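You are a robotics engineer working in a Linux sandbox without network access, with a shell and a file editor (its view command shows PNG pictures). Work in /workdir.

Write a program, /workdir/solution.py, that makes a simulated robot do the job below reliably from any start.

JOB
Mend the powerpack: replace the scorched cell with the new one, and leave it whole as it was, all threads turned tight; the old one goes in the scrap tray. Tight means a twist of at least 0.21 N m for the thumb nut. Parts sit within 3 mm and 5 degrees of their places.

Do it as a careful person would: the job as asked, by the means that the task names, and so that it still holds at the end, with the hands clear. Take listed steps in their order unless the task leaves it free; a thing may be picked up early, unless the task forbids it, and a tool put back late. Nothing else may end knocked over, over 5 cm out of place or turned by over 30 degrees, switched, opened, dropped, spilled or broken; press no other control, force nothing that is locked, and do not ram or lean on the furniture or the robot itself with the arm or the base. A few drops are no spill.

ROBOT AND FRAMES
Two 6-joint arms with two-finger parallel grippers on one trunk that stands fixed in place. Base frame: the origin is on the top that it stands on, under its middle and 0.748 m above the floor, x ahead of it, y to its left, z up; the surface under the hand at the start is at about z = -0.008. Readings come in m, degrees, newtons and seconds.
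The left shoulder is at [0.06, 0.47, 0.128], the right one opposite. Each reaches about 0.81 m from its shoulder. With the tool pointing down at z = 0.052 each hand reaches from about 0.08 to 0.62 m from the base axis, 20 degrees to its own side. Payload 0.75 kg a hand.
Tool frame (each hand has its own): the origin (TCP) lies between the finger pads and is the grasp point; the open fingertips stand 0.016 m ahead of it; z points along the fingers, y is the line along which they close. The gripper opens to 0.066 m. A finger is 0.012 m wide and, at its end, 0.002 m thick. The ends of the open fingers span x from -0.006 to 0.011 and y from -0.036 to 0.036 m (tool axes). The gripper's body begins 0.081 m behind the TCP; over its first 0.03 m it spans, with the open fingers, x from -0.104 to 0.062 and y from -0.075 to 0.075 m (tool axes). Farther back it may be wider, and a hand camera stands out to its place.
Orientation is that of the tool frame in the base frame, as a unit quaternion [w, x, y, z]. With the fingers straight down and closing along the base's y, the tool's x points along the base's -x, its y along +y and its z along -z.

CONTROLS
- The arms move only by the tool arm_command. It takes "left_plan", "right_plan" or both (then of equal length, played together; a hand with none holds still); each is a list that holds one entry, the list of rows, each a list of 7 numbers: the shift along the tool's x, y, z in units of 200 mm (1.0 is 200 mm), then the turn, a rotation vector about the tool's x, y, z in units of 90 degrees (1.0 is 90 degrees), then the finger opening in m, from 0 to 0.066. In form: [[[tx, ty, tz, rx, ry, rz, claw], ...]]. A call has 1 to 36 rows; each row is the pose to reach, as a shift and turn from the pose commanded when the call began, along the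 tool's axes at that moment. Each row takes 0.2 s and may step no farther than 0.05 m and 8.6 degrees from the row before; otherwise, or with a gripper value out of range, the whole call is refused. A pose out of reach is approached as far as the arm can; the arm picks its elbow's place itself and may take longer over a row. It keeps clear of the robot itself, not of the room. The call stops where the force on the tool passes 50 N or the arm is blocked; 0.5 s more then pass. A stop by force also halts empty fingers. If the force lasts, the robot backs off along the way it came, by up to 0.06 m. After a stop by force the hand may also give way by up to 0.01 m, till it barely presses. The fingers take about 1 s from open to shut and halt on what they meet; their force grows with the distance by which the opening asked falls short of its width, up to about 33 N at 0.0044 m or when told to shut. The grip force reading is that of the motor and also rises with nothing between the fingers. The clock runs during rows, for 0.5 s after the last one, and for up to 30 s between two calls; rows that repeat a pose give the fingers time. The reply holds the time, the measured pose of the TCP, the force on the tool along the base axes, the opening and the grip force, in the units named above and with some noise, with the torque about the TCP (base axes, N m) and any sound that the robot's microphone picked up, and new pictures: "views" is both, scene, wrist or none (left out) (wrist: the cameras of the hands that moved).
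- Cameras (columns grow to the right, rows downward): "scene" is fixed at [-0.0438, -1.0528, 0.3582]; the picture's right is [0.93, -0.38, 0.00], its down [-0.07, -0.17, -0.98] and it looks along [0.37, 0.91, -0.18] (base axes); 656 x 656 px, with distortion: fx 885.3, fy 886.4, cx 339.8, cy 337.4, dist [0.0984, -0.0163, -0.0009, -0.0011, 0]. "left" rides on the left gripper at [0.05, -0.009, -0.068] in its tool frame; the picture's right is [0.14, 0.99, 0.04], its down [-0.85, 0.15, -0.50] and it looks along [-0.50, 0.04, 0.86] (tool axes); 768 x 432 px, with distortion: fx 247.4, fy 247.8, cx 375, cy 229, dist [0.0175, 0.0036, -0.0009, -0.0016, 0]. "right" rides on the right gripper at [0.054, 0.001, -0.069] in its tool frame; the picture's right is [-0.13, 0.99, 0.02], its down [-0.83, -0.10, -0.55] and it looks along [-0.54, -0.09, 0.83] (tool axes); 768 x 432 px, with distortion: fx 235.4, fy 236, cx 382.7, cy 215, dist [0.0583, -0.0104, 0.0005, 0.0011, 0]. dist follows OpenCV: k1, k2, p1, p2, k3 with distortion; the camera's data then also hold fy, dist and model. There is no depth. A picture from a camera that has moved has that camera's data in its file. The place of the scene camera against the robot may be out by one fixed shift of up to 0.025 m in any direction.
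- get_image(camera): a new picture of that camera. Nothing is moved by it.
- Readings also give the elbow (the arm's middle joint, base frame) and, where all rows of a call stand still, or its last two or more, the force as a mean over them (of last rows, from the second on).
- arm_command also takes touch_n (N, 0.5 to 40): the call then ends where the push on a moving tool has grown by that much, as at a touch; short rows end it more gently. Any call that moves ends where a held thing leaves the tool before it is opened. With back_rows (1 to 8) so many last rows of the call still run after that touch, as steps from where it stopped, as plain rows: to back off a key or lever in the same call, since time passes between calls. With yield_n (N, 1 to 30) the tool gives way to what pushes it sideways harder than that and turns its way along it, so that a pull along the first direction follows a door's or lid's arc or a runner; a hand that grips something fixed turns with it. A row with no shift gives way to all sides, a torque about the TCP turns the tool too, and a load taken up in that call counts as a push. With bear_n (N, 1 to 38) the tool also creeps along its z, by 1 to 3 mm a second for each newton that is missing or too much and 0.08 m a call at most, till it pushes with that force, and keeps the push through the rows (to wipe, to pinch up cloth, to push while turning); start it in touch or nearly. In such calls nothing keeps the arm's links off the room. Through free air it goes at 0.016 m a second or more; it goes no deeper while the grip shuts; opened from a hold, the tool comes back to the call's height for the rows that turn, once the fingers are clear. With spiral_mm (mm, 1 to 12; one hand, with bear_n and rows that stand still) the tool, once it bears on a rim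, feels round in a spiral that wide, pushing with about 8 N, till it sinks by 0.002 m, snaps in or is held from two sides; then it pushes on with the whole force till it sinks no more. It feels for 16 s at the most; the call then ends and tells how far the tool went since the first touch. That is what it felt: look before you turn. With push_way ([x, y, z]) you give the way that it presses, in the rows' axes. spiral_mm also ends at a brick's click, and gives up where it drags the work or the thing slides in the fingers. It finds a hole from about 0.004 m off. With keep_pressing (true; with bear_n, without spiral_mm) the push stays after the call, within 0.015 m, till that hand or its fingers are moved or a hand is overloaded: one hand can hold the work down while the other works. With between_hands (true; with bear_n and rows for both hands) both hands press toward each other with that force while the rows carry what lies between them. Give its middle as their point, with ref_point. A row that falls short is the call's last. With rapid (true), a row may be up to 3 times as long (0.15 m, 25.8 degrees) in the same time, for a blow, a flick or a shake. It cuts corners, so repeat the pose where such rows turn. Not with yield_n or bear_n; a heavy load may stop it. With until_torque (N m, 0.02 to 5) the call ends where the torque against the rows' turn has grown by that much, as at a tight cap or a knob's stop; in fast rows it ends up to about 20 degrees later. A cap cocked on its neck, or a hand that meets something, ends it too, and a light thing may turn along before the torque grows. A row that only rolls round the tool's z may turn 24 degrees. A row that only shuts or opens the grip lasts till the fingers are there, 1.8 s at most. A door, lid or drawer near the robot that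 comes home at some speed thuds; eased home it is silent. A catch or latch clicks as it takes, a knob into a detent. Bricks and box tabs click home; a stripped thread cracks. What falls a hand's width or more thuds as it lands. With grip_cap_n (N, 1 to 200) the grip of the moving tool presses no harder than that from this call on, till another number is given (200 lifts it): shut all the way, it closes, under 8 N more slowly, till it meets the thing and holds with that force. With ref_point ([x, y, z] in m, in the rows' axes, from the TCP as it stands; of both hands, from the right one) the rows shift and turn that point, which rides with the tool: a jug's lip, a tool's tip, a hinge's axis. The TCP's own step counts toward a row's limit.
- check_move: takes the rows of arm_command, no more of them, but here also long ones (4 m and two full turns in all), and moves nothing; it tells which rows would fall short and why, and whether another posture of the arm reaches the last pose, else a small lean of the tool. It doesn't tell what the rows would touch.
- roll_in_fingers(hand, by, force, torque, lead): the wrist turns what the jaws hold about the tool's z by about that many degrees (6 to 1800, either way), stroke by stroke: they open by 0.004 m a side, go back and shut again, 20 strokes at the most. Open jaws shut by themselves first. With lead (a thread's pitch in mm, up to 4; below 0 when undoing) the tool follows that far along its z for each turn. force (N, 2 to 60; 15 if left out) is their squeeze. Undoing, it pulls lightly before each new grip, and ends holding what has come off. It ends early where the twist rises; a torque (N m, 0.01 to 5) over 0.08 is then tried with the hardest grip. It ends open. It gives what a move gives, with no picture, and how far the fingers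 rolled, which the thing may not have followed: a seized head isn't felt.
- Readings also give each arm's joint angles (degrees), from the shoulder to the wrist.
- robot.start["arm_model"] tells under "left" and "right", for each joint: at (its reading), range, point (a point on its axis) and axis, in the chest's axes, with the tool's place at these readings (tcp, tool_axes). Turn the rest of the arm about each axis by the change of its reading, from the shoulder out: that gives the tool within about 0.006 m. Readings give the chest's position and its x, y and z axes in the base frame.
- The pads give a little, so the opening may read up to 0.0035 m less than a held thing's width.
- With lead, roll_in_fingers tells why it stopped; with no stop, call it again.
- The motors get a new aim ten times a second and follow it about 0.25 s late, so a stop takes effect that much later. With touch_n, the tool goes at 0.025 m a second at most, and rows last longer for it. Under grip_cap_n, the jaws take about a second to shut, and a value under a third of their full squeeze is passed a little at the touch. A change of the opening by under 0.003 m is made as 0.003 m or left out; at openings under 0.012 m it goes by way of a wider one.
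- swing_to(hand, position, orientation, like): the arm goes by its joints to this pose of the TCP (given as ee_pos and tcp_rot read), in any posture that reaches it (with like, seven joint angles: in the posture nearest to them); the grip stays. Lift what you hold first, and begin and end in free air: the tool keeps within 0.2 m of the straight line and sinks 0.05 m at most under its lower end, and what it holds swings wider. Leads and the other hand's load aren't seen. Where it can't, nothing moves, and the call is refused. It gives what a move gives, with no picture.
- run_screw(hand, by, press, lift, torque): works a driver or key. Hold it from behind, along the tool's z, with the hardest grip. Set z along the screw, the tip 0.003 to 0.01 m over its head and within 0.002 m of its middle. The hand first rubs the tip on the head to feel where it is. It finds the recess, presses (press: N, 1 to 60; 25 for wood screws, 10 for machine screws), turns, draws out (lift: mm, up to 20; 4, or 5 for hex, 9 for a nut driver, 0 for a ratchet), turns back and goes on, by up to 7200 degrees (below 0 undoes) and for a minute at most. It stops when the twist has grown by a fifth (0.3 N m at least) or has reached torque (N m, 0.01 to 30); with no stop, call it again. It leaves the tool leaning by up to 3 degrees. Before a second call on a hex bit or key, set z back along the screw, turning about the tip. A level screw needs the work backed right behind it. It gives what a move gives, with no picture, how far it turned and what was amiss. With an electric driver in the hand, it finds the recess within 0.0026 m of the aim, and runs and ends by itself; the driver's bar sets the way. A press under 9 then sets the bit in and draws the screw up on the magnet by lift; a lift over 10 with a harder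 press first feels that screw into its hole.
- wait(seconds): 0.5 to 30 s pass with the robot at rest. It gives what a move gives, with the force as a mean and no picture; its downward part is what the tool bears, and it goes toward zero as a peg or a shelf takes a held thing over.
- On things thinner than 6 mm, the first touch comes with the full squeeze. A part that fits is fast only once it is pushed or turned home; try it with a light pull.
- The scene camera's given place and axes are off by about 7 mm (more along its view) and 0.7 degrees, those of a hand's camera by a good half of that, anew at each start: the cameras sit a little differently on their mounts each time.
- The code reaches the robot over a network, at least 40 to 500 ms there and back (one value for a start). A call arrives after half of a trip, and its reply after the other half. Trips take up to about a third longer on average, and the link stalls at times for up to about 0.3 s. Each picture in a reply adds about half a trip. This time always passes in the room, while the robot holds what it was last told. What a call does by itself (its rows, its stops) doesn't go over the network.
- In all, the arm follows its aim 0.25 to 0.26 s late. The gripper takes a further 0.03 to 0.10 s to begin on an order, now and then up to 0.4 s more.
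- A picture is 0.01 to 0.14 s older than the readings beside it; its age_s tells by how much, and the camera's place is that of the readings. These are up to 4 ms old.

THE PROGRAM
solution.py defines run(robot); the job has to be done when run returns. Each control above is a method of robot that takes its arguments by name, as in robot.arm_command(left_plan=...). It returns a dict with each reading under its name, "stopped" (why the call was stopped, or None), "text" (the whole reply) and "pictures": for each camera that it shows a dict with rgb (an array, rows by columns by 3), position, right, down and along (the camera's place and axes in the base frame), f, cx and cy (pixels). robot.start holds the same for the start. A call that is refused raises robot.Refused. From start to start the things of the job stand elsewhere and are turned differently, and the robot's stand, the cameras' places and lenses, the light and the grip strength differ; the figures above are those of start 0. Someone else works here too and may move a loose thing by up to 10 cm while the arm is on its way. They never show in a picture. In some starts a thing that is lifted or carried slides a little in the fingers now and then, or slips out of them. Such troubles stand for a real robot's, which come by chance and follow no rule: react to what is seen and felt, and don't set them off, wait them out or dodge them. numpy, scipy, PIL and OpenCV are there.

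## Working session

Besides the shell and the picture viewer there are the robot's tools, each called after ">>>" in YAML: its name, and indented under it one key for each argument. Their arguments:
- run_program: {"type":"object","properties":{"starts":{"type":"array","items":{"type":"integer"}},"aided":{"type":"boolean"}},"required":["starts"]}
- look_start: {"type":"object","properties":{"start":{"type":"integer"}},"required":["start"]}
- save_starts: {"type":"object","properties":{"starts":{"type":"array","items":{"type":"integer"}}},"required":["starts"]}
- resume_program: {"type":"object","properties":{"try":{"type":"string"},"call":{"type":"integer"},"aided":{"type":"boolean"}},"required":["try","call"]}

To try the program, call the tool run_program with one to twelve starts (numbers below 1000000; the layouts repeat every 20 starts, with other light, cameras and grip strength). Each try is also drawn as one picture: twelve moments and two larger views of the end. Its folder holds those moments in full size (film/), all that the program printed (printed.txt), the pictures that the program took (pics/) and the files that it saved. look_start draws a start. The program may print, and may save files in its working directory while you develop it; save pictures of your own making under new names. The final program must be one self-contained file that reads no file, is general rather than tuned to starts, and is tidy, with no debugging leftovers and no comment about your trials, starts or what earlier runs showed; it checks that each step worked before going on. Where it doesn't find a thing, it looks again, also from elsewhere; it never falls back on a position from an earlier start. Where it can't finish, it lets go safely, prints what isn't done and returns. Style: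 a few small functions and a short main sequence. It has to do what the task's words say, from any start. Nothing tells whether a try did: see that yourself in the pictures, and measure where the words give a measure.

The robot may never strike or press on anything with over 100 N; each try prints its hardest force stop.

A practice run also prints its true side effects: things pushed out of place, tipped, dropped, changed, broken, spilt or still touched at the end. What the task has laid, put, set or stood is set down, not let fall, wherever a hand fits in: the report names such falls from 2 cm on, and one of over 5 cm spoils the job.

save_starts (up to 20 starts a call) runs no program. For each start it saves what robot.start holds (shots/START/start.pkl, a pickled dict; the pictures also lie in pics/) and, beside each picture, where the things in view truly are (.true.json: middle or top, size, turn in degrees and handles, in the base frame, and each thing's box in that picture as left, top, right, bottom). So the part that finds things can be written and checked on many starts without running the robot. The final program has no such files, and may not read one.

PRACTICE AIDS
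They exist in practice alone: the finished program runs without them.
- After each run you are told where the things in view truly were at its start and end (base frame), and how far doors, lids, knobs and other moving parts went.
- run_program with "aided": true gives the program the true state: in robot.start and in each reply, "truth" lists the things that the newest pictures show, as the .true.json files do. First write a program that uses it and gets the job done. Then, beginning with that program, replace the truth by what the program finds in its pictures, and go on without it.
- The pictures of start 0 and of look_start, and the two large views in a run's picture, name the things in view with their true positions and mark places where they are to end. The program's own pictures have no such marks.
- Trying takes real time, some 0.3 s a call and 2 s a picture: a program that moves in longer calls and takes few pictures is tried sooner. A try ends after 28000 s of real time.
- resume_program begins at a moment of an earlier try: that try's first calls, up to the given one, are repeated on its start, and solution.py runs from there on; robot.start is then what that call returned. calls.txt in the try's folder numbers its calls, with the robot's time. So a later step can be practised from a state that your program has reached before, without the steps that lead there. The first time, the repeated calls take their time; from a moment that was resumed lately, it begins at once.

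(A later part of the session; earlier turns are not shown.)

```bash
cd /workdir; cat src/10_geometry.py src/20_shapes.py
```

```text
"""Mend the powerpack: strip it down, swap the scorched cell and build it up again.

Things are found by fitting edge models to the hand cameras' pictures. Each arm
is first calibrated on the pack, as its readings are some degrees off.
Poses are 4x4 matrices in metres; shapes are given in millimetres.
"""
from collections import namedtuple
from copy import copy
from functools import lru_cache
from itertools import product

import cv2
import numpy as np
from numpy.linalg import inv, norm
from scipy.ndimage import distance_transform_edt, grey_opening, map_coordinates
from scipy.optimize import least_squares
from scipy.spatial import ConvexHull
from scipy.spatial.transform import Rotation

MM = 0.001
DEG = np.pi / 180
OPEN = 0.066
VOXEL = 0.01
AXES = np.arange(-0.15, 0.8, VOXEL), np.arange(-0.63, 0.72, VOXEL), np.arange(0, 0.5, VOXEL)
CHANCE = np.random.default_rng(0)


class Trouble(Exception):
    """A step did not work out."""


class Stopped(Trouble):
    """A motion was cut short."""


# ---------------------------------------------------------------- geometry

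def pose(place=(0, 0, 0), turn=(0, 0, 0)):
    T = np.eye(4)
    T[:3, :3] = cv2.Rodrigues(np.array(turn, float))[0]
    T[:3, 3] = place
    return T


def flat(x=0.0, y=0.0, z=0.0, yaw=0.0):
    return pose((x, y, z), (0, 0, yaw))


def down(place, yaw=0.0, lean=0.0):
    """A hand that points down, its camera facing along yaw, leaning that way."""
    return flat(*place, yaw) @ pose(turn=(0, np.pi - lean, 0))


def twist(T):
    return np.r_[T[:3, 3], Rotation.from_matrix(T[:3, :3]).as_rotvec()]


def carry(T, points):
    return np.asarray(points) @ T[:3, :3].T + T[:3, 3]


def lattice(*axes):
    return np.stack(np.meshgrid(*axes, indexing="ij"), -1).reshape(-1, len(axes))


def voxel(points):
    return (points - [axis[0] for axis in AXES]) / VOXEL


def unit(v):
    return v / np.maximum(norm(v, axis=-1, keepdims=True), 1e-12)


def wrap(angle, period=2 * np.pi):
    return (angle + period / 2) % period - period / 2


def yaw_of(T):
    return np.arctan2(T[1, 0], T[0, 0])


def tilt_of(T):
    return np.arccos(np.clip(T[2, 2], -1, 1))


def level(T, z=None):
    return flat(T[0, 3], T[1, 3], T[2, 3] if z is None else z, yaw_of(T))


def apart(A, B):
    return norm(A[:2, 3] - B[:2, 3])


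def gap_between(A, B):
    """The shift and turn from A to B in base axes."""
    return np.r_[B[:3, 3] - A[:3, 3], Rotation.from_matrix(B[:3, :3] @ A[:3, :3].T).as_rotvec()]


def stride(A, B):
    """How far two poses lie apart on the table, a turn counting as at the end of the pack."""
    return norm(gap_between(A, B) * (1, 1, 0, 0, 0, 0.1))


def between(A, B, share):
    step = twist(inv(A) @ B) * share
    return A @ pose(step[:3], step[3:])


# ---------------------------------------------------------------- shapes

def ring(radius, x=0.0, y=0.0, corners=24):
    a = (np.arange(corners) + 0.5) * 2 * np.pi / corners
    return np.c_[x + radius * np.cos(a), y + radius * np.sin(a)]


def rect(length, width, x=0.0, y=0.0):
    return np.array([(1, 1), (-1, 1), (-1, -1), (1, -1)]) * (length / 2, width / 2) + (x, y)


def prism(outline, foot, top, rounding=0.0, creases=False):
    """A convex solid: its planes, and its edges (ends, both faces' normals, crease flag, radius)."""
    n = len(outline)
    low, high = (np.c_[outline, np.full(n, z)] * MM for z in (foot, top))
    up = np.tile((0, 0, 1.0), (n, 1))
    side = unit(np.cross(np.roll(low, -1, 0) - low, up))
    planes = np.r_[np.c_[side, (side * low).sum(1)], [(0, 0, 1, top * MM), (0, 0, -1, -foot * MM)]]
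    planes[:, 3] -= 0.3 * rounding * MM
    flag, radius = np.full(n, creases), np.full(n, rounding * MM)
    return planes, np.r_[np.c_[high, np.roll(high, -1, 0), up, side, flag, radius],
                         np.c_[low, np.roll(low, -1, 0), -up, side, flag, radius],
                         np.c_[low, high, side, np.roll(side, 1, 0), flag & (n <= 8), radius * (n == 4)]]


def mark(outline, z, facing=1.0):
    """An outline on a face, such as the rim of a hole."""
    points = np.c_[outline, np.full(len(outline), z)] * MM
    normal = np.tile((0, 0, facing), (len(outline), 1))
    return None, np.c_[points, np.roll(points, -1, 0), normal, normal, np.tile((1, 0), (len(outline), 1))]


def hull(points):
    """A convex solid whose edges are not looked for."""
    points = np.array(points) * MM
    planes = np.unique(ConvexHull(points).equations.round(7), axis=0)
    return planes * (1, 1, 1, -1), np.c_[points, points, np.zeros((len(points), 8))]


def fingers(gap):
    """The fingers' bulk, with the outline of their tips as the hand's camera sees it."""
    bulk = ([(11, -1, 15.5), (-1, -1, 15.5), (11.5, 2.5, 15.5), (-1, 2.5, 15.5), (20, 20, -25),
             (20, 2.5, -25), (-32, 7, -75), (-32, 45, -75), (20, 45, -75), (20, 7, -75)],
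            [(20, 6, -22), (20, 22, -22), (27, 42, -36), (27, 8, -36), (30, 48, -75), (30, 7, -75),
             (-8, 48, -75), (-8, 10, -22)])
    lines = (((8.9, 0, 14.3), (-1.1, 0, 14.3)), ((-1.1, 0, 14.3), (-14.6, 3.6, -25)),
             ((8.9, 1.1, 14.3), (13.5, 10.7, -8)))
    both = [lambda p, side=side: (np.array(p) + (0, gap / 2 / MM, 0)) * (1, side, 1) for side in (1, -1)]
    edges = [np.r_[put(line).ravel() * MM, 1, 0, 0, 1, 0, 0, 1, 0] for put in both for line in lines]
    return [hull(put(points)) for put in both for points in bulk], [(None, np.array(edges))]


def holes(z):
    return [mark(ring(3.4, x), z) for x in STUDS]


def moved(pieces, x=0.0, z=0.0):
    shift = np.array([x, 0, z]) * MM
    return [(None if planes is None else np.c_[planes[:, :3], planes[:, 3] + planes[:, :3] @ shift],
             edges + np.r_[shift, shift, np.zeros(8)]) for planes, edges in pieces]


ENDS = (1, -1)
STUDS = (88.0, -88.0)
STUD_TOP = 129.5
SEATS = (np.arange(6) - 2.5) * 25
SHAPES = {
    "base": [prism(rect(220, 72), 0, 10, 0.7)] + [prism(ring(2.45, x), 10, 129.2) for x in STUDS]
            + [prism(ring(11.3, x), 10, 28) for x in SEATS],
    "bar": [prism(rect(196, 36), 0, 8, 0.6, True), mark(rect(140, 8.1), 8)] + holes(8),
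    "pad": [prism(rect(196, 36), 0, 10, 0.6, True)] + holes(10),
    "board": [prism(rect(196, 40), 0, 3, 1.3)] + [prism(ring(7, x), 3, 13, 0, True) for x in STUDS] + holes(13)
             + [prism(rect(16, 30, 55 * e), 3, 12.2, 0.4, True) for e in ENDS]
             + [prism(rect(14, 22, 20 * e), 3, 10.1, 0.3) for e in ENDS],
    "hood": [prism(rect(212, 56), 0, 99, 0.7, True)] + holes(99),
    "handle": [prism(rect(85, 24), 22.4, 34, 3.1)] + [prism(rect(11.6, 24, 48.4 * e), 0, 34, 3) for e in ENDS]
              + [prism(rect(50, 24, 79 * e), 0, 8, 1.2) for e in ENDS] + holes(8),
    "nut": [prism(ring(14.5, corners=8), 4, 17, 0, True), prism(ring(7.4), 0, 4, 0, True), mark(ring(3.2), 17)],
    "cell": [prism(ring(9), 0.5, 63, 0.7), mark(ring(7.25), 64), mark(ring(3.8), 64.8)],
    "stud": [prism(ring(2.9), 0, 11.8)],
    "tray": [(None, prism(rect(135, 96), 0, 29)[1])]
            + [hull(lattice(xs, ys, (0, 29)) * (e, e, 1))
               for e in ENDS for xs, ys in (((64, 67), (-48, 48)), ((-67, 67), (45, 48)))],
    "mast": [prism(ring(48), -10, 50), prism(ring(30), 50, 120)]
            + [prism(rect(100, 70, 65 - 0.8 * z), z, z + 50) for z in range(120, 450, 50)],
    "arm's foot": [prism(rect(320, 215, -50), -10, 15), prism(ring(75), 15, 80), prism(ring(50), 80, 300)],
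}
SHAPES["old cell"] = SHAPES["cell"]
ON_PACK = dict(SHAPES, nut=[prism(ring(13.9), 4, 17), mark(ring(3.2), 17)])

# A thing is pinched at a height, the fingers first opening wider by the clearance.
# A plate may be pinched at several places along it, and also edgewise, at another height.
# The board is too thin for a firm hold, so it is taken by one of its components.
Pinch = namedtuple("Pinch", "height clearance symmetry places edge", defaults=(1, (0,), 0))
PINCHES = {
    "bar": Pinch(8.5, 16, 1, (0, 32, -32, 65, -65), 4), "pad": Pinch(10, 16, 1, (0, 32, -32, 65, -65), 5),
    "board": Pinch(11, 16, 1, (-20, 20, -55, 55), 5.5), "handle": Pinch(23, 18, 1, (0, 23, -23, 48, -48), 28),
    "hood": Pinch(76, 14, 1, (0, 20, -20, 40, -40)), "pack": Pinch(90, 14), "nut": Pinch(10.5, 9, 8),
    "cell": Pinch(44, 22, 18), "old cell": Pinch(44, 22, 18),
}


class Body:
    """A rigid thing: convex solids and edges, a pose, a size factor and its home (x, z) on the pack."""

    support = 0.35  # the share of its edges that a picture has to show
    floor = -1.0  # the height of the table under it
    ground = None  # the map of the places where it can get to
    free = 0.0  # how far a nut is sure to turn before it bears
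    astray = False  # whether it has left the place where it was last seen or put

    def __init__(self, kind, T=np.eye(4), size=1.0, pieces=None, home=None):
        self.kind, self.T, self.size, self.home = kind, T, size, home
        self.shape(pieces or SHAPES[kind])

    def shape(self, pieces):
        self.pieces = pieces
        self.solids = [planes for planes, _ in pieces if planes is not None]
        self.boxes = [(edges[:, :3].min(0), edges[:, :3].max(0)) for planes, edges in pieces if planes is not None]
        self.edges = np.vstack([edges for _, edges in pieces])

    def filling(self, counts=(7, 2, 3), margin=-6 * MM):
        """A lattice that fills its bounding box, in its own frame."""
        corners = self.edges[:, :3]
        return lattice(*map(np.linspace, corners.min(0) - margin, corners.max(0) + margin, counts))

    def core(self):
        """Points inside it, in its own frame; only the handle fills little of its bounding box."""
        if self.kind != "handle":
            return self.filling()
        points = self.filling((15, 2, 3))
        return points[self.distance(self.world(points)) < 3.5 * MM]

    def may_lie_at(self, points):
        return np.ones(len(points), bool) if self.ground is None else sample(self.ground, voxel(points)[:, 1::-1]) > 0

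    @property
    def pinch(self):
        return PINCHES[self.kind]

    @property
    def middle(self):
        return self.world(self.filling().mean(0))

    def foot(self, T):
        """The height of its lowest point at that pose."""
        return carry(T, self.edges[:, :3] * self.size)[:, 2].min()

    def extent(self, hold):
        """From where to where it reaches between the fingertips of a hand that holds it so."""
        points = lattice([3 * MM], np.arange(-0.04, 0.04, 0.1 * MM), np.arange(-4, 15) * MM)
        return np.quantile(points[self.distance(carry(self.T @ hold, points)) == 0, 1], (0, 1))

    def likelihood(self, others):
        """Things sink neither into the table nor into each other, and only a nut is as likely overturned as not."""
        sunk = max(self.floor - 4 * MM - self.foot(self.T), 0)
        points = self.world(self.core())
        inside = sum((other.distance(points) == 0).mean() for other in others) + 1 - self.may_lie_at(points).mean()
        socket = 0.34 * (self.kind == "cell" and tilt_of(self.T) < 10 * DEG)
        return np.exp(-sunk / 0.03 - 2 * max(inside - socket, 0) - 0.1 * tilt_of(self.T) * (self.kind != "nut"))

    def tumbles(self, T):
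        """The pose rolled over in steps, and lying squarely on the table; the nut also faces all ways."""
        centre = pose(self.filling().mean(0) * self.size)
        turns = np.radians(lattice((0, 90, 180, 270), range(0, 180, 22) if self.kind == "nut" else [0]))
        lying = [level(T @ centre) @ flat(yaw=yaw) @ pose(turn=(roll, 0, 0)) @ inv(centre) for roll, yaw in turns]
        rolled = [T @ centre @ pose(turn=(roll * DEG, 0, 0)) @ inv(centre) for roll in range(0, 360, 30)]
        return rolled + [flat(z=self.floor - self.foot(guess)) @ guess for guess in lying]

    def patches(self):
        """Kinds of colour, each with the points that show it."""
        return [(self.kind, self.core())]

    def local(self, points):
        return carry(inv(self.T), points) / self.size

    def world(self, points):
        return carry(self.T, np.asarray(points) * self.size)

    def distance(self, points):
        """How near each point comes to the boxes round its pieces."""
        points = self.local(points)
        return self.size * np.min([norm(points - points.clip(*box), axis=-1) for box in self.boxes], axis=0)

    def hides(self, eye, points):
        """Which of the points lie behind this body as seen from the eye."""
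        eye = self.local(eye)
        rays = self.local(points) - eye
        hidden = np.zeros(len(points), bool)
        for planes in self.solids:
            slope = rays @ planes[:, :3].T + 1e-15
            meets = (planes[:, 3] - 0.3 * MM - planes[:, :3] @ eye) / slope
            hidden |= np.where(slope < 0, meets, 0).max(1) < np.where(slope > 0, meets, 1).min(1)
        return hidden

    def outline(self, eye, spacing):
        """Points and directions, in its own frame, along the edges that face the eye."""
        eye, edges = self.local(eye), self.edges
        sight, one, two = eye - edges[:, :3], edges[:, 6:9], edges[:, 9:12]
        facing = sum((sight * normal).sum(1) > 0 for normal in (one, two))
        rim = unit(np.cross(sight, edges[:, 3:6] - edges[:, :3]))
        outward = unit(np.where(facing[:, None] == 1, rim * (rim * (one + two)).sum(1, keepdims=True), one + two))
        ends = edges[:, :6] + np.tile(edges[:, 13:] * (outward - one - two), 2)
        first, last = np.hsplit(ends[(facing == 1) | (facing * edges[:, 12] > 0)], 2)
        lengths = norm(unit(first - eye) - unit(last - eye), axis=1)
        starts = np.r_[0, np.cumsum(lengths)]
        along = np.arange(spacing / 2, starts[-1], spacing)
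        k = np.searchsorted(starts, along) - 1
        spans = last[k] - first[k]
        return first[k] + spans * ((along - starts[k]) / lengths[k])[:, None], unit(spans)


class Pack(Body):
    """The base together with the parts that sit on it at present."""

    def __init__(self):
        super().__init__("pack", pieces=SHAPES["base"])
        self.cells = [Body("cell", home=(x, 10)) for x in SEATS]
        self.layers = [Body(kind, home=(0, z))
                       for kind, z in (("bar", 75), ("pad", 83), ("board", 93), ("hood", 10), ("handle", 109))]
        self.nuts = [Body("nut", home=(x, 117)) for x in STUDS]
        self.stack(self.cells + self.layers + self.nuts)

    def stack(self, parts):
        self.parts, self.support = parts, 0.52 if self.layers[0] in parts else 0.42
        self.shape(SHAPES["base"] + [piece for part in parts for piece in moved(ON_PACK[part.kind], *part.home)])

    def patches(self):
        covers = [k for k, part in enumerate(self.parts) if part in self.layers[:4]]
        return [(part.kind, part.filling() + np.insert(part.home, 1, 0) * MM) for part in self.parts[covers[-1]:]] \
            if covers else [("base", Body("base", pieces=SHAPES["base"][:1]).filling())]

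    def seat(self, part):
        x, z = np.array(part.home) * MM * self.size
        return self.T @ flat(x, 0, z)

    def seats(self, part):
        """Whether the part lies in its seat; a nut may ride on the top of its stud."""
        gap = gap_between(self.seat(part), part.T)
        in_line = part.pinch.symmetry > 1 or abs(wrap(gap[5], np.pi)) < 4 * DEG
        low = gap[2] < (12 if part in self.nuts else 5) * MM
        return in_line and low and norm(gap[:2]) < 5 * MM and tilt_of(part.T) < 12 * DEG
```

```bash
cd /workdir; cat src/30_vision.py
```

```text
# ---------------------------------------------------------------- vision

STANDING = np.array([20 * MM, 20 * MM, 3 * MM, 0.5 * DEG, 0.5 * DEG, 20 * DEG])
UNCALIBRATED = np.repeat([20 * MM, 6 * DEG], 3)
TUMBLED = np.repeat([20 * MM, 20 * DEG], 3)

COLOURS = {  # hue and its spread in degrees, least saturation, range of brightness against the table
    "hood": (18, 25, 0.35, 0.2, 9), "tray": (0, 30, 0.35, 0.3, 9),
    "bar": (355, 25, 0.3, 0.3, 9), "pad": (52, 25, 0.3, 0.3, 9), "board": (222, 30, 0.4, 0.3, 9),
    "cell": (155, 35, 0.25, 0.15, 1.2), "old cell": (22, 24, 0.12, 0, 0.7), "handle": (0, 180, 0, 0, 0.6),
    "base": (0, 180, 0, 0, 0.7), "nut": (0, 180, 0, 0.7, 9),
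}


class View:
    """One picture with its camera's pose, the table's colour in it and the bodies that block its sight."""

    def __init__(self, picture, T=None):
        self.picture, self.T, self.table, self.blinds = picture, T, None, []
        self.known = np.zeros(picture["rgb"].shape[:2], np.uint8)
        self.dist = np.array(picture.get("dist", np.zeros(5)), float)
        self.focal = np.array([picture["f"], picture.get("fy", picture["f"])])
        self.centre = np.array([picture["cx"], picture["cy"]])

    @property
    def eye(self):
        return self.T[:3, 3]

    @property
    @lru_cache(6)
    def rgb(self):
        return cv2.GaussianBlur(self.picture["rgb"].astype(np.float32), (0, 0), 0.7)

    def project(self, points):
        seen = (points - self.eye) @ self.T[:3, :3]
        depth = np.maximum(seen[..., 2], 1e-4)
        x, y = seen[..., 0] / depth, seen[..., 1] / depth
        k1, k2, p1, p2, _ = self.dist
        r = np.minimum(x * x + y * y, 3.5)
        grow = 1 + k1 * r + k2 * r * r + 2 * np.clip(p1 * y + p2 * x, -0.1, 0.1)
        return np.stack([x * grow + p2 * r, y * grow + p1 * r], -1) * self.focal + self.centre

    def read(self, image, points):
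        return sample(image, self.project(points))

    def shows(self, points, bodies=()):
        pixels = self.project(points)
        shown = ((pixels > 4) & (pixels < np.array(self.known.shape[::-1]) - 5)).all(-1)
        for body in self.blinds + list(bodies):
            shown[shown] = ~body.hides(self.eye, points[shown])
        return shown

    def account_for(self, bodies):
        """Mark the edges that belong to these bodies, so that they count little toward another."""
        self.known[:] = 0
        for body in bodies:
            points = body.world(body.outline(self.eye, 3 / self.focal[0])[0])
            for pixel in self.project(points[self.shows(points, bodies)]).round().astype(int):
                cv2.circle(self.known, pixel.tolist(), 3, 1, -1)

    def edges_near(self, body, others, reach):
        """The body's edge points in sight, their normals, and the places and strengths of edges along these."""
        points, ways = body.outline(self.eye, 3 / self.focal[0])
        shown = self.shows(body.world(points), [body, *others])
        points, ways = points[shown], ways[shown]
        pixels = self.project(body.world(points))
        tangent = unit(self.project(body.world(points + 1e-4 * ways)) - pixels)
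        normal = tangent[:, ::-1] * (1, -1)
        steps = np.arange(-reach - 2, reach + 3.0)
        grid = pixels[:, None] + steps[:, None] * normal[:, None]
        profile = sum(sample(self.rgb, grid + k * tangent[:, None]) for k in (-1.5, 0, 1.5)) / 3
        slope = norm(profile[:, 2:] - profile[:, :-2], axis=2)
        contrast = norm(np.log((profile[:, 3:-1] + 30) / (profile[:, 1:-3] + 30)), axis=2)
        a, b, c = slope[:, :-2], slope[:, 1:-1], slope[:, 2:]
        peak = (b > a) & (b >= c)
        offsets = steps[2:-2] + np.where(peak, (a - c) / np.minimum(a - 2 * b + c, -1e-6) / 2, 0)
        strengths = peak * np.clip(5 * contrast - 0.2, 0, 1) * (1 - 0.7 * sample(self.known, grid[:, 2:-2]))
        return points, normal, (pixels * normal).sum(1)[:, None] + offsets, strengths

    def pulls(self, body, spread, points, normal, places, strengths):
        """A row for each edge point: how it moves with the body's pose, its miss and its weight."""
        nudged = body.world(points) + 1e-5 * np.r_[np.zeros((1, 3)), body.T[:3, :3].T][:, None]
        across = (self.project(nudged) * normal).sum(-1)
        slopes, misses = (across[1:] - across[0]).T / 1e-5, places - across[0][:, None]
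        weights = strengths * np.exp(-(misses / spread) ** 2 / 2)
        best = np.arange(len(points)), weights.argmax(1)
        return np.c_[np.c_[slopes, np.cross(points * body.size, slopes), misses[best]] / (2 * spread), weights[best]]

    @property
    @lru_cache(4)
    def bare(self):
        """The mask of the bare table top."""
        tint = np.log((cv2.GaussianBlur(self.rgb, (0, 0), 0.8) + 5) / (self.table + 5))
        alike = (tint.std(2) < 0.045) & (tint.mean(2) > -0.8)
        return cv2.morphologyEx(alike.astype(np.float32), cv2.MORPH_OPEN, np.ones((5, 5)))

    @lru_cache(12)
    def coloured(self, kind):
        hue, spread, saturation, darkest, brightest = COLOURS[kind]
        hsv = cv2.cvtColor(self.rgb, cv2.COLOR_RGB2HSV)
        brightness = np.cbrt(((self.rgb + 5) / (self.table + 5)).prod(2))
        mask = ((np.abs(wrap(hsv[..., 0] - hue, 360)) <= spread) & (hsv[..., 1] >= saturation)
                & (brightness > darkest) & (brightness < brightest))
        return np.pad((mask * (1 - self.bare))[1:-1, 1:-1], 1)

    def colour_share(self, body, others=()):
        """How much of the body shows its colours; a body that is mostly hidden gets little."""
        shares = []
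        for kind, points in body.patches():
            shown = self.shows(body.world(points), others)
            hits = self.read(self.coloured(kind), body.world(points))
            shares.append(hits[shown].sum() / max(shown.sum(), len(shown) / 2))
        return np.mean(shares)

    def probes(self, body):
        """Groups of the body's points, each with the mask on which it should lie."""
        groups = [(self.coloured(kind), points) for kind, points in body.patches()]
        groups += [(1 - self.bare, body.core()),
                   ((1 - groups[0][0] + 2 * self.bare) / 3, body.filling((5, 2, 2), 6 * MM))]
        return [(cv2.GaussianBlur(mask, (0, 0), 2) + 0.02, points) for mask, points in groups]


def fit(views, body, others, slack):
    """Draw the body's edges onto the pictures'; returns the share of them that found support."""
    first, prior = body.T, np.diag(slack ** -2.0)
    for reach in (9, 5, 3, 2):
        edges = [view.edges_near(body, others, reach) for view in views]
        for spread in reach * np.array([0.6, 0.5, 0.4, 0.35]):
            pulls = np.vstack([view.pulls(body, spread, *near) for view, near in zip(views, edges)])
            sums = pulls[:, :6].T @ (pulls[:, :7] * pulls[:, 7:])
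            step = np.linalg.solve(sums[:, :6] + prior, sums[:, 6] - prior @ twist(inv(first) @ body.T))
            body.T = body.T @ pose(step[:3], step[3:])
    return pulls[:, 7].sum() / (len(pulls) + 4 * len(views)) * (len(pulls) >= 10)


def wrong_way_up(views, cell):
    """Whether a sound cell's pose has its ends mixed up: its foot is green like its sleeve, its cap is not."""
    doubt = 0.0
    for view, end in product(views, ENDS):
        points = cell.world(np.insert(ring(3), 2, 32 + 32 * end, axis=1) * MM)
        facing = max(end * unit(view.eye - points[0]) @ cell.T[:3, 2] - 0.2, 0)
        doubt += end * facing * view.shows(points) @ (view.read(view.coloured("cell"), points) - 0.5)
    return doubt > 0


def match(views, body, guesses, others, slack, by_colour=False, strict=True):
    """Fit from each guess and move the body to the best outcome. Returns its score, 0 if none will do."""
    outcomes = [(0.0, body.T)]
    for k, guess in enumerate(guesses):
        body.T = guess
        edges = fit(views, body, others, slack) + 0.02 * (k == 0)
        if edges > body.support * strict and not (by_colour and body.kind == "cell" and wrong_way_up(views, body)):
            if by_colour:
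                colours = max(view.colour_share(body, others) for view in views)
                edges *= colours ** 0.3 * (colours > 0.25) * body.likelihood(others)
            outcomes.append((edges, body.T))
    score, body.T = max(outcomes, key=lambda outcome: outcome[0])
    return score


def search(views, body, others, radius, slack):
    """The likeliest poses near the body's last place: trial poses climb onto its colours."""
    centre, tumbled = body.filling().mean(0), slack is TUMBLED
    probes = {view: view.probes(body) for view in views}

    def score(trials):
        turns = Rotation.from_euler("xyz", trials[:, 3:]).inv().as_matrix() * body.size
        return sum(np.prod([sample(mask, view.project((points - centre) @ turns + trials[:, None, :3])).mean(1)
                            for mask, points in probes[view]], axis=0) for view in views)

    span = np.arange(-radius, radius, 0.01)
    heights = np.arange(0, 0.13, 0.018) if tumbled else np.linspace(-0.7, 0.7, 3) * slack[2]
    seeds = lattice(span, span, heights) + body.middle
    seeds = seeds[body.may_lie_at(seeds)]
    seeds = seeds[sum(view.shows(seeds) * view.read(probes[view][0][0], seeds) for view in views) > 0.4 * len(views)]
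    angles = CHANCE.uniform(0, 7, (1600, 3)) * (tumbled, 0, 1) + (tilt_of(body.T), 0, 0)
    trials = np.c_[CHANCE.choice(np.r_[seeds, [body.middle]], 1600), angles]
    trials = trials[np.argsort(-score(trials))[:400]]
    scores, strides = score(trials), (0.015, 0.015, 0.01 * tumbled, 0.5 * tumbled, 0.15 * tumbled, 0.4)
    for share in np.geomspace(1, 0.05, 40):
        tried = trials + CHANCE.normal(size=trials.shape) * strides * share
        new = score(tried)
        trials[new > scores], scores = tried[new > scores], np.maximum(new, scores)
    found = []
    while len(found) < 3 and scores.max() > 0.02:
        best = trials[scores.argmax()]
        scores[norm(trials[:, :3] - best[:3], axis=1) < 0.025] = 0
        if body.may_lie_at(best[None, :3]) and all(other.distance(best[:3]) > MM for other in others):
            found.append(pose(best[:3], Rotation.from_euler("xyz", best[3:]).as_rotvec()) @ pose(-centre * body.size))
    return found


def find(views, body, others=(), radius=0.15, slack=STANDING, hints=()):
    """Seek the body at its last place and round it, then round the best outcome; returns the score."""
    last, vary = body.T, body.tumbles if slack is TUMBLED else around
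    for view in views:
        view.account_for(others)
    places = [last, *hints, *search(views, body, others, radius, slack)]
    scores = [0, match(views, body, [guess for T in places for guess in vary(T)], others, slack, True, strict=False)]
    reach = 0.8 * body.edges[:, 0].max()  # long edges say nothing of the place along them
    while scores[-1] > scores[-2] + 0.03:
        nudges = [flat(x) for x in np.arange(-reach, reach, 6 * MM)]
        nudges += [pose(*np.split(step, 2)) for step in CHANCE.normal(size=(12, 6)) * slack / 4]
        guesses = vary(body.T) + [body.T @ nudge for nudge in nudges]
        scores.append(match(views, body, guesses, others, slack, True, strict=False))
    score = match(views, body, [body.T], others, slack, True)
    body.T = body.T @ flat(yaw=np.pi * (body.T[:3, 0] @ last[:3, 0] < 0)) if score else last
    return score


def find_tumbled(views, body, others, radius, hints):
    """Seek a part that may stand as it did or lie in any other way."""
    standing, lying = copy(body), copy(body)
    standing.T = level(body.T, body.floor)
    lying.T = standing.T @ pose((0, 0, body.edges[:, 1].max() * body.size), (np.pi / 2, 0, 0))
    find(views, standing, others, radius)
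    hints = [standing.T, *search(views, lying, others, radius, STANDING), *hints]
    return find(views, body, others, radius, TUMBLED, hints)


def sample(image, pixels):
    grid = np.resize(np.clip(pixels, -9, 9999).astype(np.float32), (pixels.size // 200 + 1, 100, 2))
    values = cv2.remap(image, grid, None, cv2.INTER_LINEAR, borderMode=cv2.BORDER_REPLICATE)
    return np.resize(values, pixels.shape[:-1] + image.shape[2:])


def camera_pose(picture):
    axes = np.array([picture["right"], picture["down"], picture["along"]], float).T
    return pose(picture["position"], Rotation.from_matrix(axes).as_rotvec())


def around(T, spread=4 * MM):
    """The pose and four neighbours of it, as first guesses."""
    return [T] + [T @ flat(x * spread, y * spread) for x, y in product(ENDS, ENDS)]
```

```bash
cd /workdir; cat src/40_arm.py src/45_calib.py
```

```text
# ---------------------------------------------------------------- arms

JOINTS = [0, 1, 3, 4, 5, 6]
SHOULDER, ROLL = np.eye(6)[[1, 5]]
NEAR, REACH = 0.25, 0.585  # of the wrist from the shoulder; any nearer, and the elbow swings out behind the table
PRESS = 1.35 * DEG
STIFFNESS = 200.0  # of the shoulder and the elbow, in N m a radian
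PAYLOAD = 7.0
SHAKE = np.array([0.7, 0.0, -1.2, 1.2, 1.5, 1.4]) * DEG


class Arm:
    """One arm: its kinematics, its calibration and its motions, in true poses."""

    def __init__(self, robot, side, lean):
        self.robot, self.side, self.lean, start = robot, side, lean, robot.start
        model, chest = start["arm_model"][side], np.array(start["chest position"])
        self.zero = np.radians(model["at"])[JOINTS]
        self.limits = np.radians(model["range"])[JOINTS]
        self.limits[4, 0] = 8 * DEG  # the wrist cannot pass through its stretched pose
        self.points = np.array(model["point"])[JOINTS] + chest
        self.axes = unit(np.array(model["axis"])[JOINTS])
        self.tool = pose(model["tcp"] + chest, Rotation.from_matrix(np.array(model["tool_axes"]).T).as_rotvec())
        self.points[5], self.axes[5] = self.tool[:3, 3], self.tool[:3, 2] * np.sign(self.axes[5] @ self.tool[:3, 2])
        self.shoulder = self.points[1]
        self.inward = -np.sign(self.shoulder[1])
        self.errors, self.table_colour = np.zeros(15), None
        self.mount = inv(self.read_pose(start)) @ camera_pose(start["pictures"][side])
        self.claw, self.span, self.load, self.grip = OPEN, 0.0, None, None
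        self.note(start)
        self.aim = self.q

    def forward(self, q):
        """The tool's pose as the motors read it, and its Jacobian."""
        T, axes, points = np.eye(4), [], []
        for axis, point, angle in zip(self.axes, self.points, q - self.zero):
            axes.append(T[:3, :3] @ axis)
            points.append(carry(T, point))
            hinge = pose(turn=axis * angle)
            hinge[:3, 3] = point - hinge[:3, :3] @ point
            T = T @ hinge
        T = T @ self.tool
        return T, np.c_[np.cross(axes, T[:3, 3] - points), axes].T

    def true(self, q):
        return pose(self.errors[6:9]) @ self.forward(q + self.errors[:6])[0]

    def camera(self, q):
        return self.true(q) @ pose(self.errors[9:12], self.errors[12:15]) @ self.mount

    def bearing(self, place):
        return np.arctan2(place[1] - self.shoulder[1], place[0] - self.shoulder[0])

    def out(self, turn, radius, z):
        """The place at that radius from the shoulder, turned from ahead toward the other arm."""
        return np.r_[self.shoulder[:2] + radius * np.array([np.cos(turn), self.inward * np.sin(turn)]), z]

    def wrist(self, T):
        """The way from the shoulder to the wrist."""
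        return carry(T, (0, 0, -0.2)) - self.shoulder

    def within(self, T, z, radius=REACH):
        """The pose at that height, with the wrist drawn in to the radius, or as the arm's length demands."""
        T = flat(z=z - T[2, 3]) @ T
        wrist = self.wrist(T)
        span = max(NEAR, min(norm(wrist[:2]), radius, np.sqrt(REACH ** 2 - wrist[2] ** 2)))
        return flat(*(unit(wrist[:2]) * span - wrist[:2])) @ T

    def aloft(self, T, z, radius=REACH):
        """The joints for the pose at that height and within that radius, leaning less if need be; or None."""
        options = (T @ pose(turn=share * np.cross((0, 0, 1), -T[2, :3])) for share in (0, 0.3, 0.6, 1))
        solutions = (self.joints(self.within(option, z, radius), 0) for option in options)
        return next((q for q in solutions if q is not None), None)

    def joints(self, T, margin=2 * DEG):
        """The joint readings that put the hand truly at T, or None."""
        goal, bearing = pose(-self.errors[6:9]) @ T, self.bearing(T[:3, 3])
        roll = wrap(bearing - np.arctan2(-T[0, 1], T[1, 1]))
        q = np.array([self.inward * bearing, 0.3, 1.2, 0, 1.5, self.inward * roll])
        for _ in range(16):
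            now, jacobian = self.forward(q)
            miss = gap_between(now, goal)
            if np.abs(miss).max() < 1e-5:
                q -= self.errors[:6]
                return q if (np.abs(q - self.limits.mean(1)) < np.ptp(self.limits, axis=1) / 2 - margin).all() else None
            step = np.linalg.solve(jacobian.T @ jacobian + 1e-7 * np.eye(6), jacobian.T @ miss)
            q += step * min(1, 0.6 / np.abs(step).max())
        return None

    def solve(self, T):
        q = self.joints(T)
        if q is None:
            raise Trouble(f"the {self.side} hand cannot reach {T[:3, 3].round(3)}")
        return q

    def read_pose(self, reply):
        w, x, y, z = reply[self.side + "_tcp_rot"]
        return pose(reply[self.side + "_ee_pos"], Rotation.from_quat([x, y, z, w]).as_rotvec())

    def note(self, reply):
        """Take in the readings; the tool's place sharpens the coarse joint angles."""
        q = np.radians(reply[self.side + "_joint angles"])[JOINTS]
        now, jacobian = self.forward(q)
        trust = np.repeat([10.0, 1.2], 3)
        self.q = q + np.linalg.lstsq(np.r_[jacobian * trust[:, None], np.eye(6)],
                                     np.r_[gap_between(now, self.read_pose(reply)) * trust, np.zeros(6)], rcond=None)[0]
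        self.reply, self.gap = reply, reply[self.side + "_finger_gap"]

    @property
    def hand(self):
        return self.true(self.q)

    def play(self, aims, claws=None, **options):
        """Command the joint aims, one a row."""
        claws = np.clip(claws or [self.claw] * len(aims), 0, OPEN).tolist()
        self.claw = claws[-1]
        for first in range(0, len(aims), 36):
            batch, origin = aims[first:first + 36], inv(self.forward(self.aim)[0])
            steps = [twist(origin @ self.forward(q)[0]) / np.repeat([0.2, np.pi / 2], 3) for q in batch]
            plan = [[step.tolist() + [claw] for step, claw in zip(steps, claws[first:])]]
            self.note(self.robot.arm_command(**{self.side + "_plan": plan}, **options))
            self.aim = batch[-1]
            why = self.reply["stopped"] or "out of reach" * ("out of reach" in self.reply["text"])
            if why:
                self.anchor()
                raise Stopped(why)

    def anchor(self):
        """Command the present pose in absolute terms, since rows only give steps."""
        self.aim, T = self.q, self.forward(self.q)[0]
        x, y, z, w = Rotation.from_matrix(T[:3, :3]).as_quat().tolist()
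        self.note(self.robot.swing_to(hand=self.side, position=T[:3, 3].tolist(), orientation=[w, x, y, z]))

    def set_claw(self, opening):
        self.play([self.poised()] * 3, [self.claw, opening, opening])

    def holds(self):
        """Whether the fingers are shut on something as wide as the span that they went for."""
        return self.claw == 0 and abs(self.gap + MM - self.span) < min(3.5 * MM, self.span / 2)

    def lead(self, q, ways=0.0):
        """How far the aims lie off joints that move these ways, by their sag and their friction."""
        radius = norm(self.forward(q)[0][:2, 3] - self.shoulder[:2])
        return np.radians(np.array([0, 0.33 - 3.5 * radius, -0.5, 0.06, 0.1, 0])
                          + np.array([0.13, 0.3 + 1.65 * radius, 0.5, 0.15, 0.25, 0.1]) * ways)

    def poised(self):
        """The aim that leaves every joint in the middle of its friction."""
        return self.q + self.lead(self.q)

    def steady(self, bear=0.0):
        """The present aim, but for the shoulder: it bears down by a share of its friction."""
        return self.aim + SHOULDER * (self.q + self.lead(self.q, bear) - self.aim)

    def rests(self):
        """Whether something bears the hand up."""
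        return self.aim[1] - self.steady(1)[1] > 0.75 * DEG

    def follow(self, path, pace=0.03):
        """Go along joint waypoints, easing in and out; pace is about the metres a row."""
        path = np.vstack([np.linspace(a, b, 8) for a, b in zip([self.q, *path], path)])
        steps = np.array([self.forward(a)[1] @ (b - a) for a, b in zip(path, path[1:])])
        marks = np.r_[0, np.cumsum(np.maximum(norm(steps[:, :3], axis=1), 0.32 * norm(steps[:, 3:], axis=1)) + 1e-9)]
        speeds = []
        while sum(speeds) < marks[-1]:
            speeds.insert(len(speeds) // 2, min(pace, 0.003 * (len(speeds) + 1)))
        along = np.cumsum(speeds) / sum(speeds) * marks[-1]
        lead, last, aims = np.clip(self.aim - self.q, self.lead(self.q, -1), self.lead(self.q, 1)), self.q, []
        for q in np.array([np.interp(along, marks, column) for column in path.T]).T:
            lead = lead + (self.lead(q, np.sign(q - last)) - lead) * np.minimum(0.6, np.abs(q - last) / (0.4 * DEG))
            aims.append(q + lead)
            last = q
        self.play(aims + aims[-1:])

    def slide(self, T):
        """Go slowly and in a straight line."""
        count = int(norm(self.hand[:3, 3] - T[:3, 3]) / 0.02) + 1
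        self.follow([self.solve(between(self.hand, T, k / count)) for k in range(1, count + 1)], 0.008)

    def haul(self, T):
        """Drag a heavy thing to T, bearing part of its weight; the aim runs ahead by what the hand falls short."""
        ahead = np.zeros(6)
        for _ in range(4):
            shares = np.linspace(0, 1, int(stride(self.hand, T) / 0.007) + 3)
            path = [self.solve(between(self.hand, T, share)) for share in shares]
            ways = np.sign(path[-1] - path[0])
            self.play([q + self.lead(q, ways) + PAYLOAD * self.forward(q)[1][2] / STIFFNESS + ahead for q in path])
            if stride(self.hand, T) < 0.004:
                return
            miss = np.clip(gap_between(self.hand, T), *np.outer(ENDS[::-1], (0.012, 0.012, 0, 0, 0, 0.1)))
            ahead += np.linalg.solve(self.forward(self.q)[1], miss)

    def look(self):
        view = View(self.robot.get_image(camera=self.side)["pictures"][self.side])
        view.q, view.gap = self.q, self.gap
        if self.load:
            self.load.T = self.hand @ self.grip
        return self.place(view)

    def place(self, view):
        """Give the view its pose by the present calibration."""
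        view.T, view.table = self.camera(view.q), self.table_colour
        view.blinds = [Body("fingers", self.true(view.q), pieces=fingers(view.gap)[0])]
        return view

    def hover(self, goal, height):
        """The goal's joints with only the shoulder raised."""
        return self.solve(goal) - SHOULDER * height / norm(goal[:2, 3] - self.shoulder[:2])

    def landing(self, goal, point):
        """The joints at which the shoulder alone brings the hand's point to its goal's height."""
        q = self.q.copy()
        for _ in range(3):
            now = carry(self.true(q), point)
            q[1] += (now[2] - carry(goal, point)[2]) / norm(now[:2] - self.shoulder[:2])
        return q

    def settle(self, goal, point=(0, 0, 0), tolerance=0.5 * MM, tries=6):
        """Shake the sticky joints into place, so that lowering the shoulder alone leads to the goal."""
        target, lead, middle = self.solve(goal), self.lead(self.q), self.poised()
        for attempt in range(tries):
            q = self.landing(goal, point)
            now, jacobian = self.true(q), self.forward(q + self.errors[:6])[1]
            jacobian[:3] += np.cross(jacobian[3:].T, now[:3, :3] @ point).T
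            miss = gap_between(now @ pose(point), goal @ pose(point))
            if norm(miss[3:5]) > 0.9 * DEG and attempt < tries - 3 or norm(miss[:2]) > 3 * MM:
                wanted, moving = target, SHAKE != 0
            else:
                wanted = q + np.r_[0, 0, 0, np.linalg.solve(jacobian[[0, 1, 5], 3:], miss[[0, 1, 5]])]
                moving = np.abs(wanted - q) * (0, 0, 0, 0.2, 0.2, 0.1) > tolerance
            if not moving.any():
                return
            middle = np.where(moving, wanted + lead, middle)
            self.play([middle + moving * SHAKE * (-1) ** k * (1 - k / 9) for k in range(10)])
            lead += moving * 0.3 * (wanted - self.q)

    def dip(self, goal, point=(0, 0, 0), press=-0.5 * DEG):
        """Lower the shoulder alone to the goal's height, or till the hand rests; press is an angle beyond."""
        start = self.steady()
        end = self.steady(1) + self.landing(goal, point) - self.q + press * SHOULDER
        for _ in range(4):
            self.play([*np.linspace(start, end, int(abs(end[1] - start[1]) / (0.4 * DEG)) + 2), end])
            missing = self.landing(goal, point) - self.q
            if missing[1] < 0.1 * DEG or self.rests():
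                return
            start, end = end, end + missing



# ---------------------------------------------------------------- calibration

DOUBTS = np.r_[np.array([2, 1, 1.5, 3, 3, 3]) * DEG, np.array([3, 3, 3, 1.2, 0.5, 0.5]) * MM, [0.3 * DEG] * 3,
               0.1, 0.1, 0.01, 0.5, 0.05]


def place_camera(arm, views):
    """Place the camera on the hand by the outline of the fingers in its pictures."""
    views, outline, outcomes = [View(view.picture, arm.mount) for view in views], fingers(views[0].gap)[1], []
    for shift in MM * lattice(range(-6, 7, 4), range(-6, 7, 4), range(-14, 15, 7)):
        tips = Body("fingers", pose(arm.mount[:3, :3] @ shift), pieces=outline)
        outcomes.append((fit(views, tips, (), np.repeat([4 * MM, 0.11 * DEG], 3)), tips.T))
    arm.mount = inv(max(outcomes, key=lambda outcome: outcome[0])[1]) @ arm.mount


def table_colour(views):
    """The colour of the table top, which is bluish."""
    ground = lattice(np.arange(0.2, 0.44, 0.01), np.arange(-0.55, 0.55, 0.01), [0])
    colours = np.vstack([view.read(view.rgb, ground)[view.shows(ground)] for view in views])
    blueness = (colours[:, 2] + 5) / (colours[:, 0] + 5)
    return np.median(colours[blueness > np.quantile(blueness, 0.25)], axis=0)


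def adjust(arm, pack, sightings, measure):
    """Choose the arm's errors so that its sightings agree; with measure, the pack's place and size too."""
    first, middle = level(pack.T, 0), flat(z=0.1)
    doubts = DOUBTS[:20 if measure else 15]

    def misses(x):
        arm.errors, found = x[:15], [x / doubts]
        if measure:
            pack.T, pack.size = first @ flat(*x[15:19]), 1 + x[19]
        for q, seen in sightings:
            seen = flat(*seen[:3, 3] * (pack.size - 1)) @ seen @ middle
            noise = np.repeat([0.5 * MM, 0.25 * DEG], 3) * max(norm(seen[:3, 3]) / 0.25, 1) ** 2
            found.append(twist(inv(pack.T @ middle) @ arm.camera(q) @ seen) / noise)
        return np.concatenate(found)

    left = misses(least_squares(misses, 0 * doubts, x_scale=doubts, loss="soft_l1", f_scale=2).x)
    return norm(left[len(doubts):].reshape(-1, 6), axis=1)


def calibrate(arm, pack, views, measure, afresh=False):
    """Calibrate the arm on those views that show the pack, leaving out the ones that disagree."""
    found = []
    for view in map(arm.place, views):
        ghost = copy(pack)
        if afresh:
            score = find([view], ghost, (), 0.35, UNCALIBRATED)
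        else:
            score = match([view], ghost, around(pack.T), (), UNCALIBRATED)
        found += [(score, view, ghost.T)] * bool(score)
    if afresh and measure and found:
        pack.T = max(found, key=lambda outcome: outcome[0])[2]
    sightings = []
    for _, view, T in found:
        seen = inv(view.T) @ T @ flat(yaw=np.pi * (T[:3, 0] @ pack.T[:3, 0] < 0))
        sightings.append((view.q, flat(*seen[:3, 3] * (1 / pack.size - 1)) @ seen))
    while len(sightings) >= 2:
        misses = adjust(arm, pack, sightings, measure)
        if misses.max() < 6:
            return
        del sightings[misses.argmax()]
    raise Trouble(f"the {arm.side} camera does not see the pack")
```

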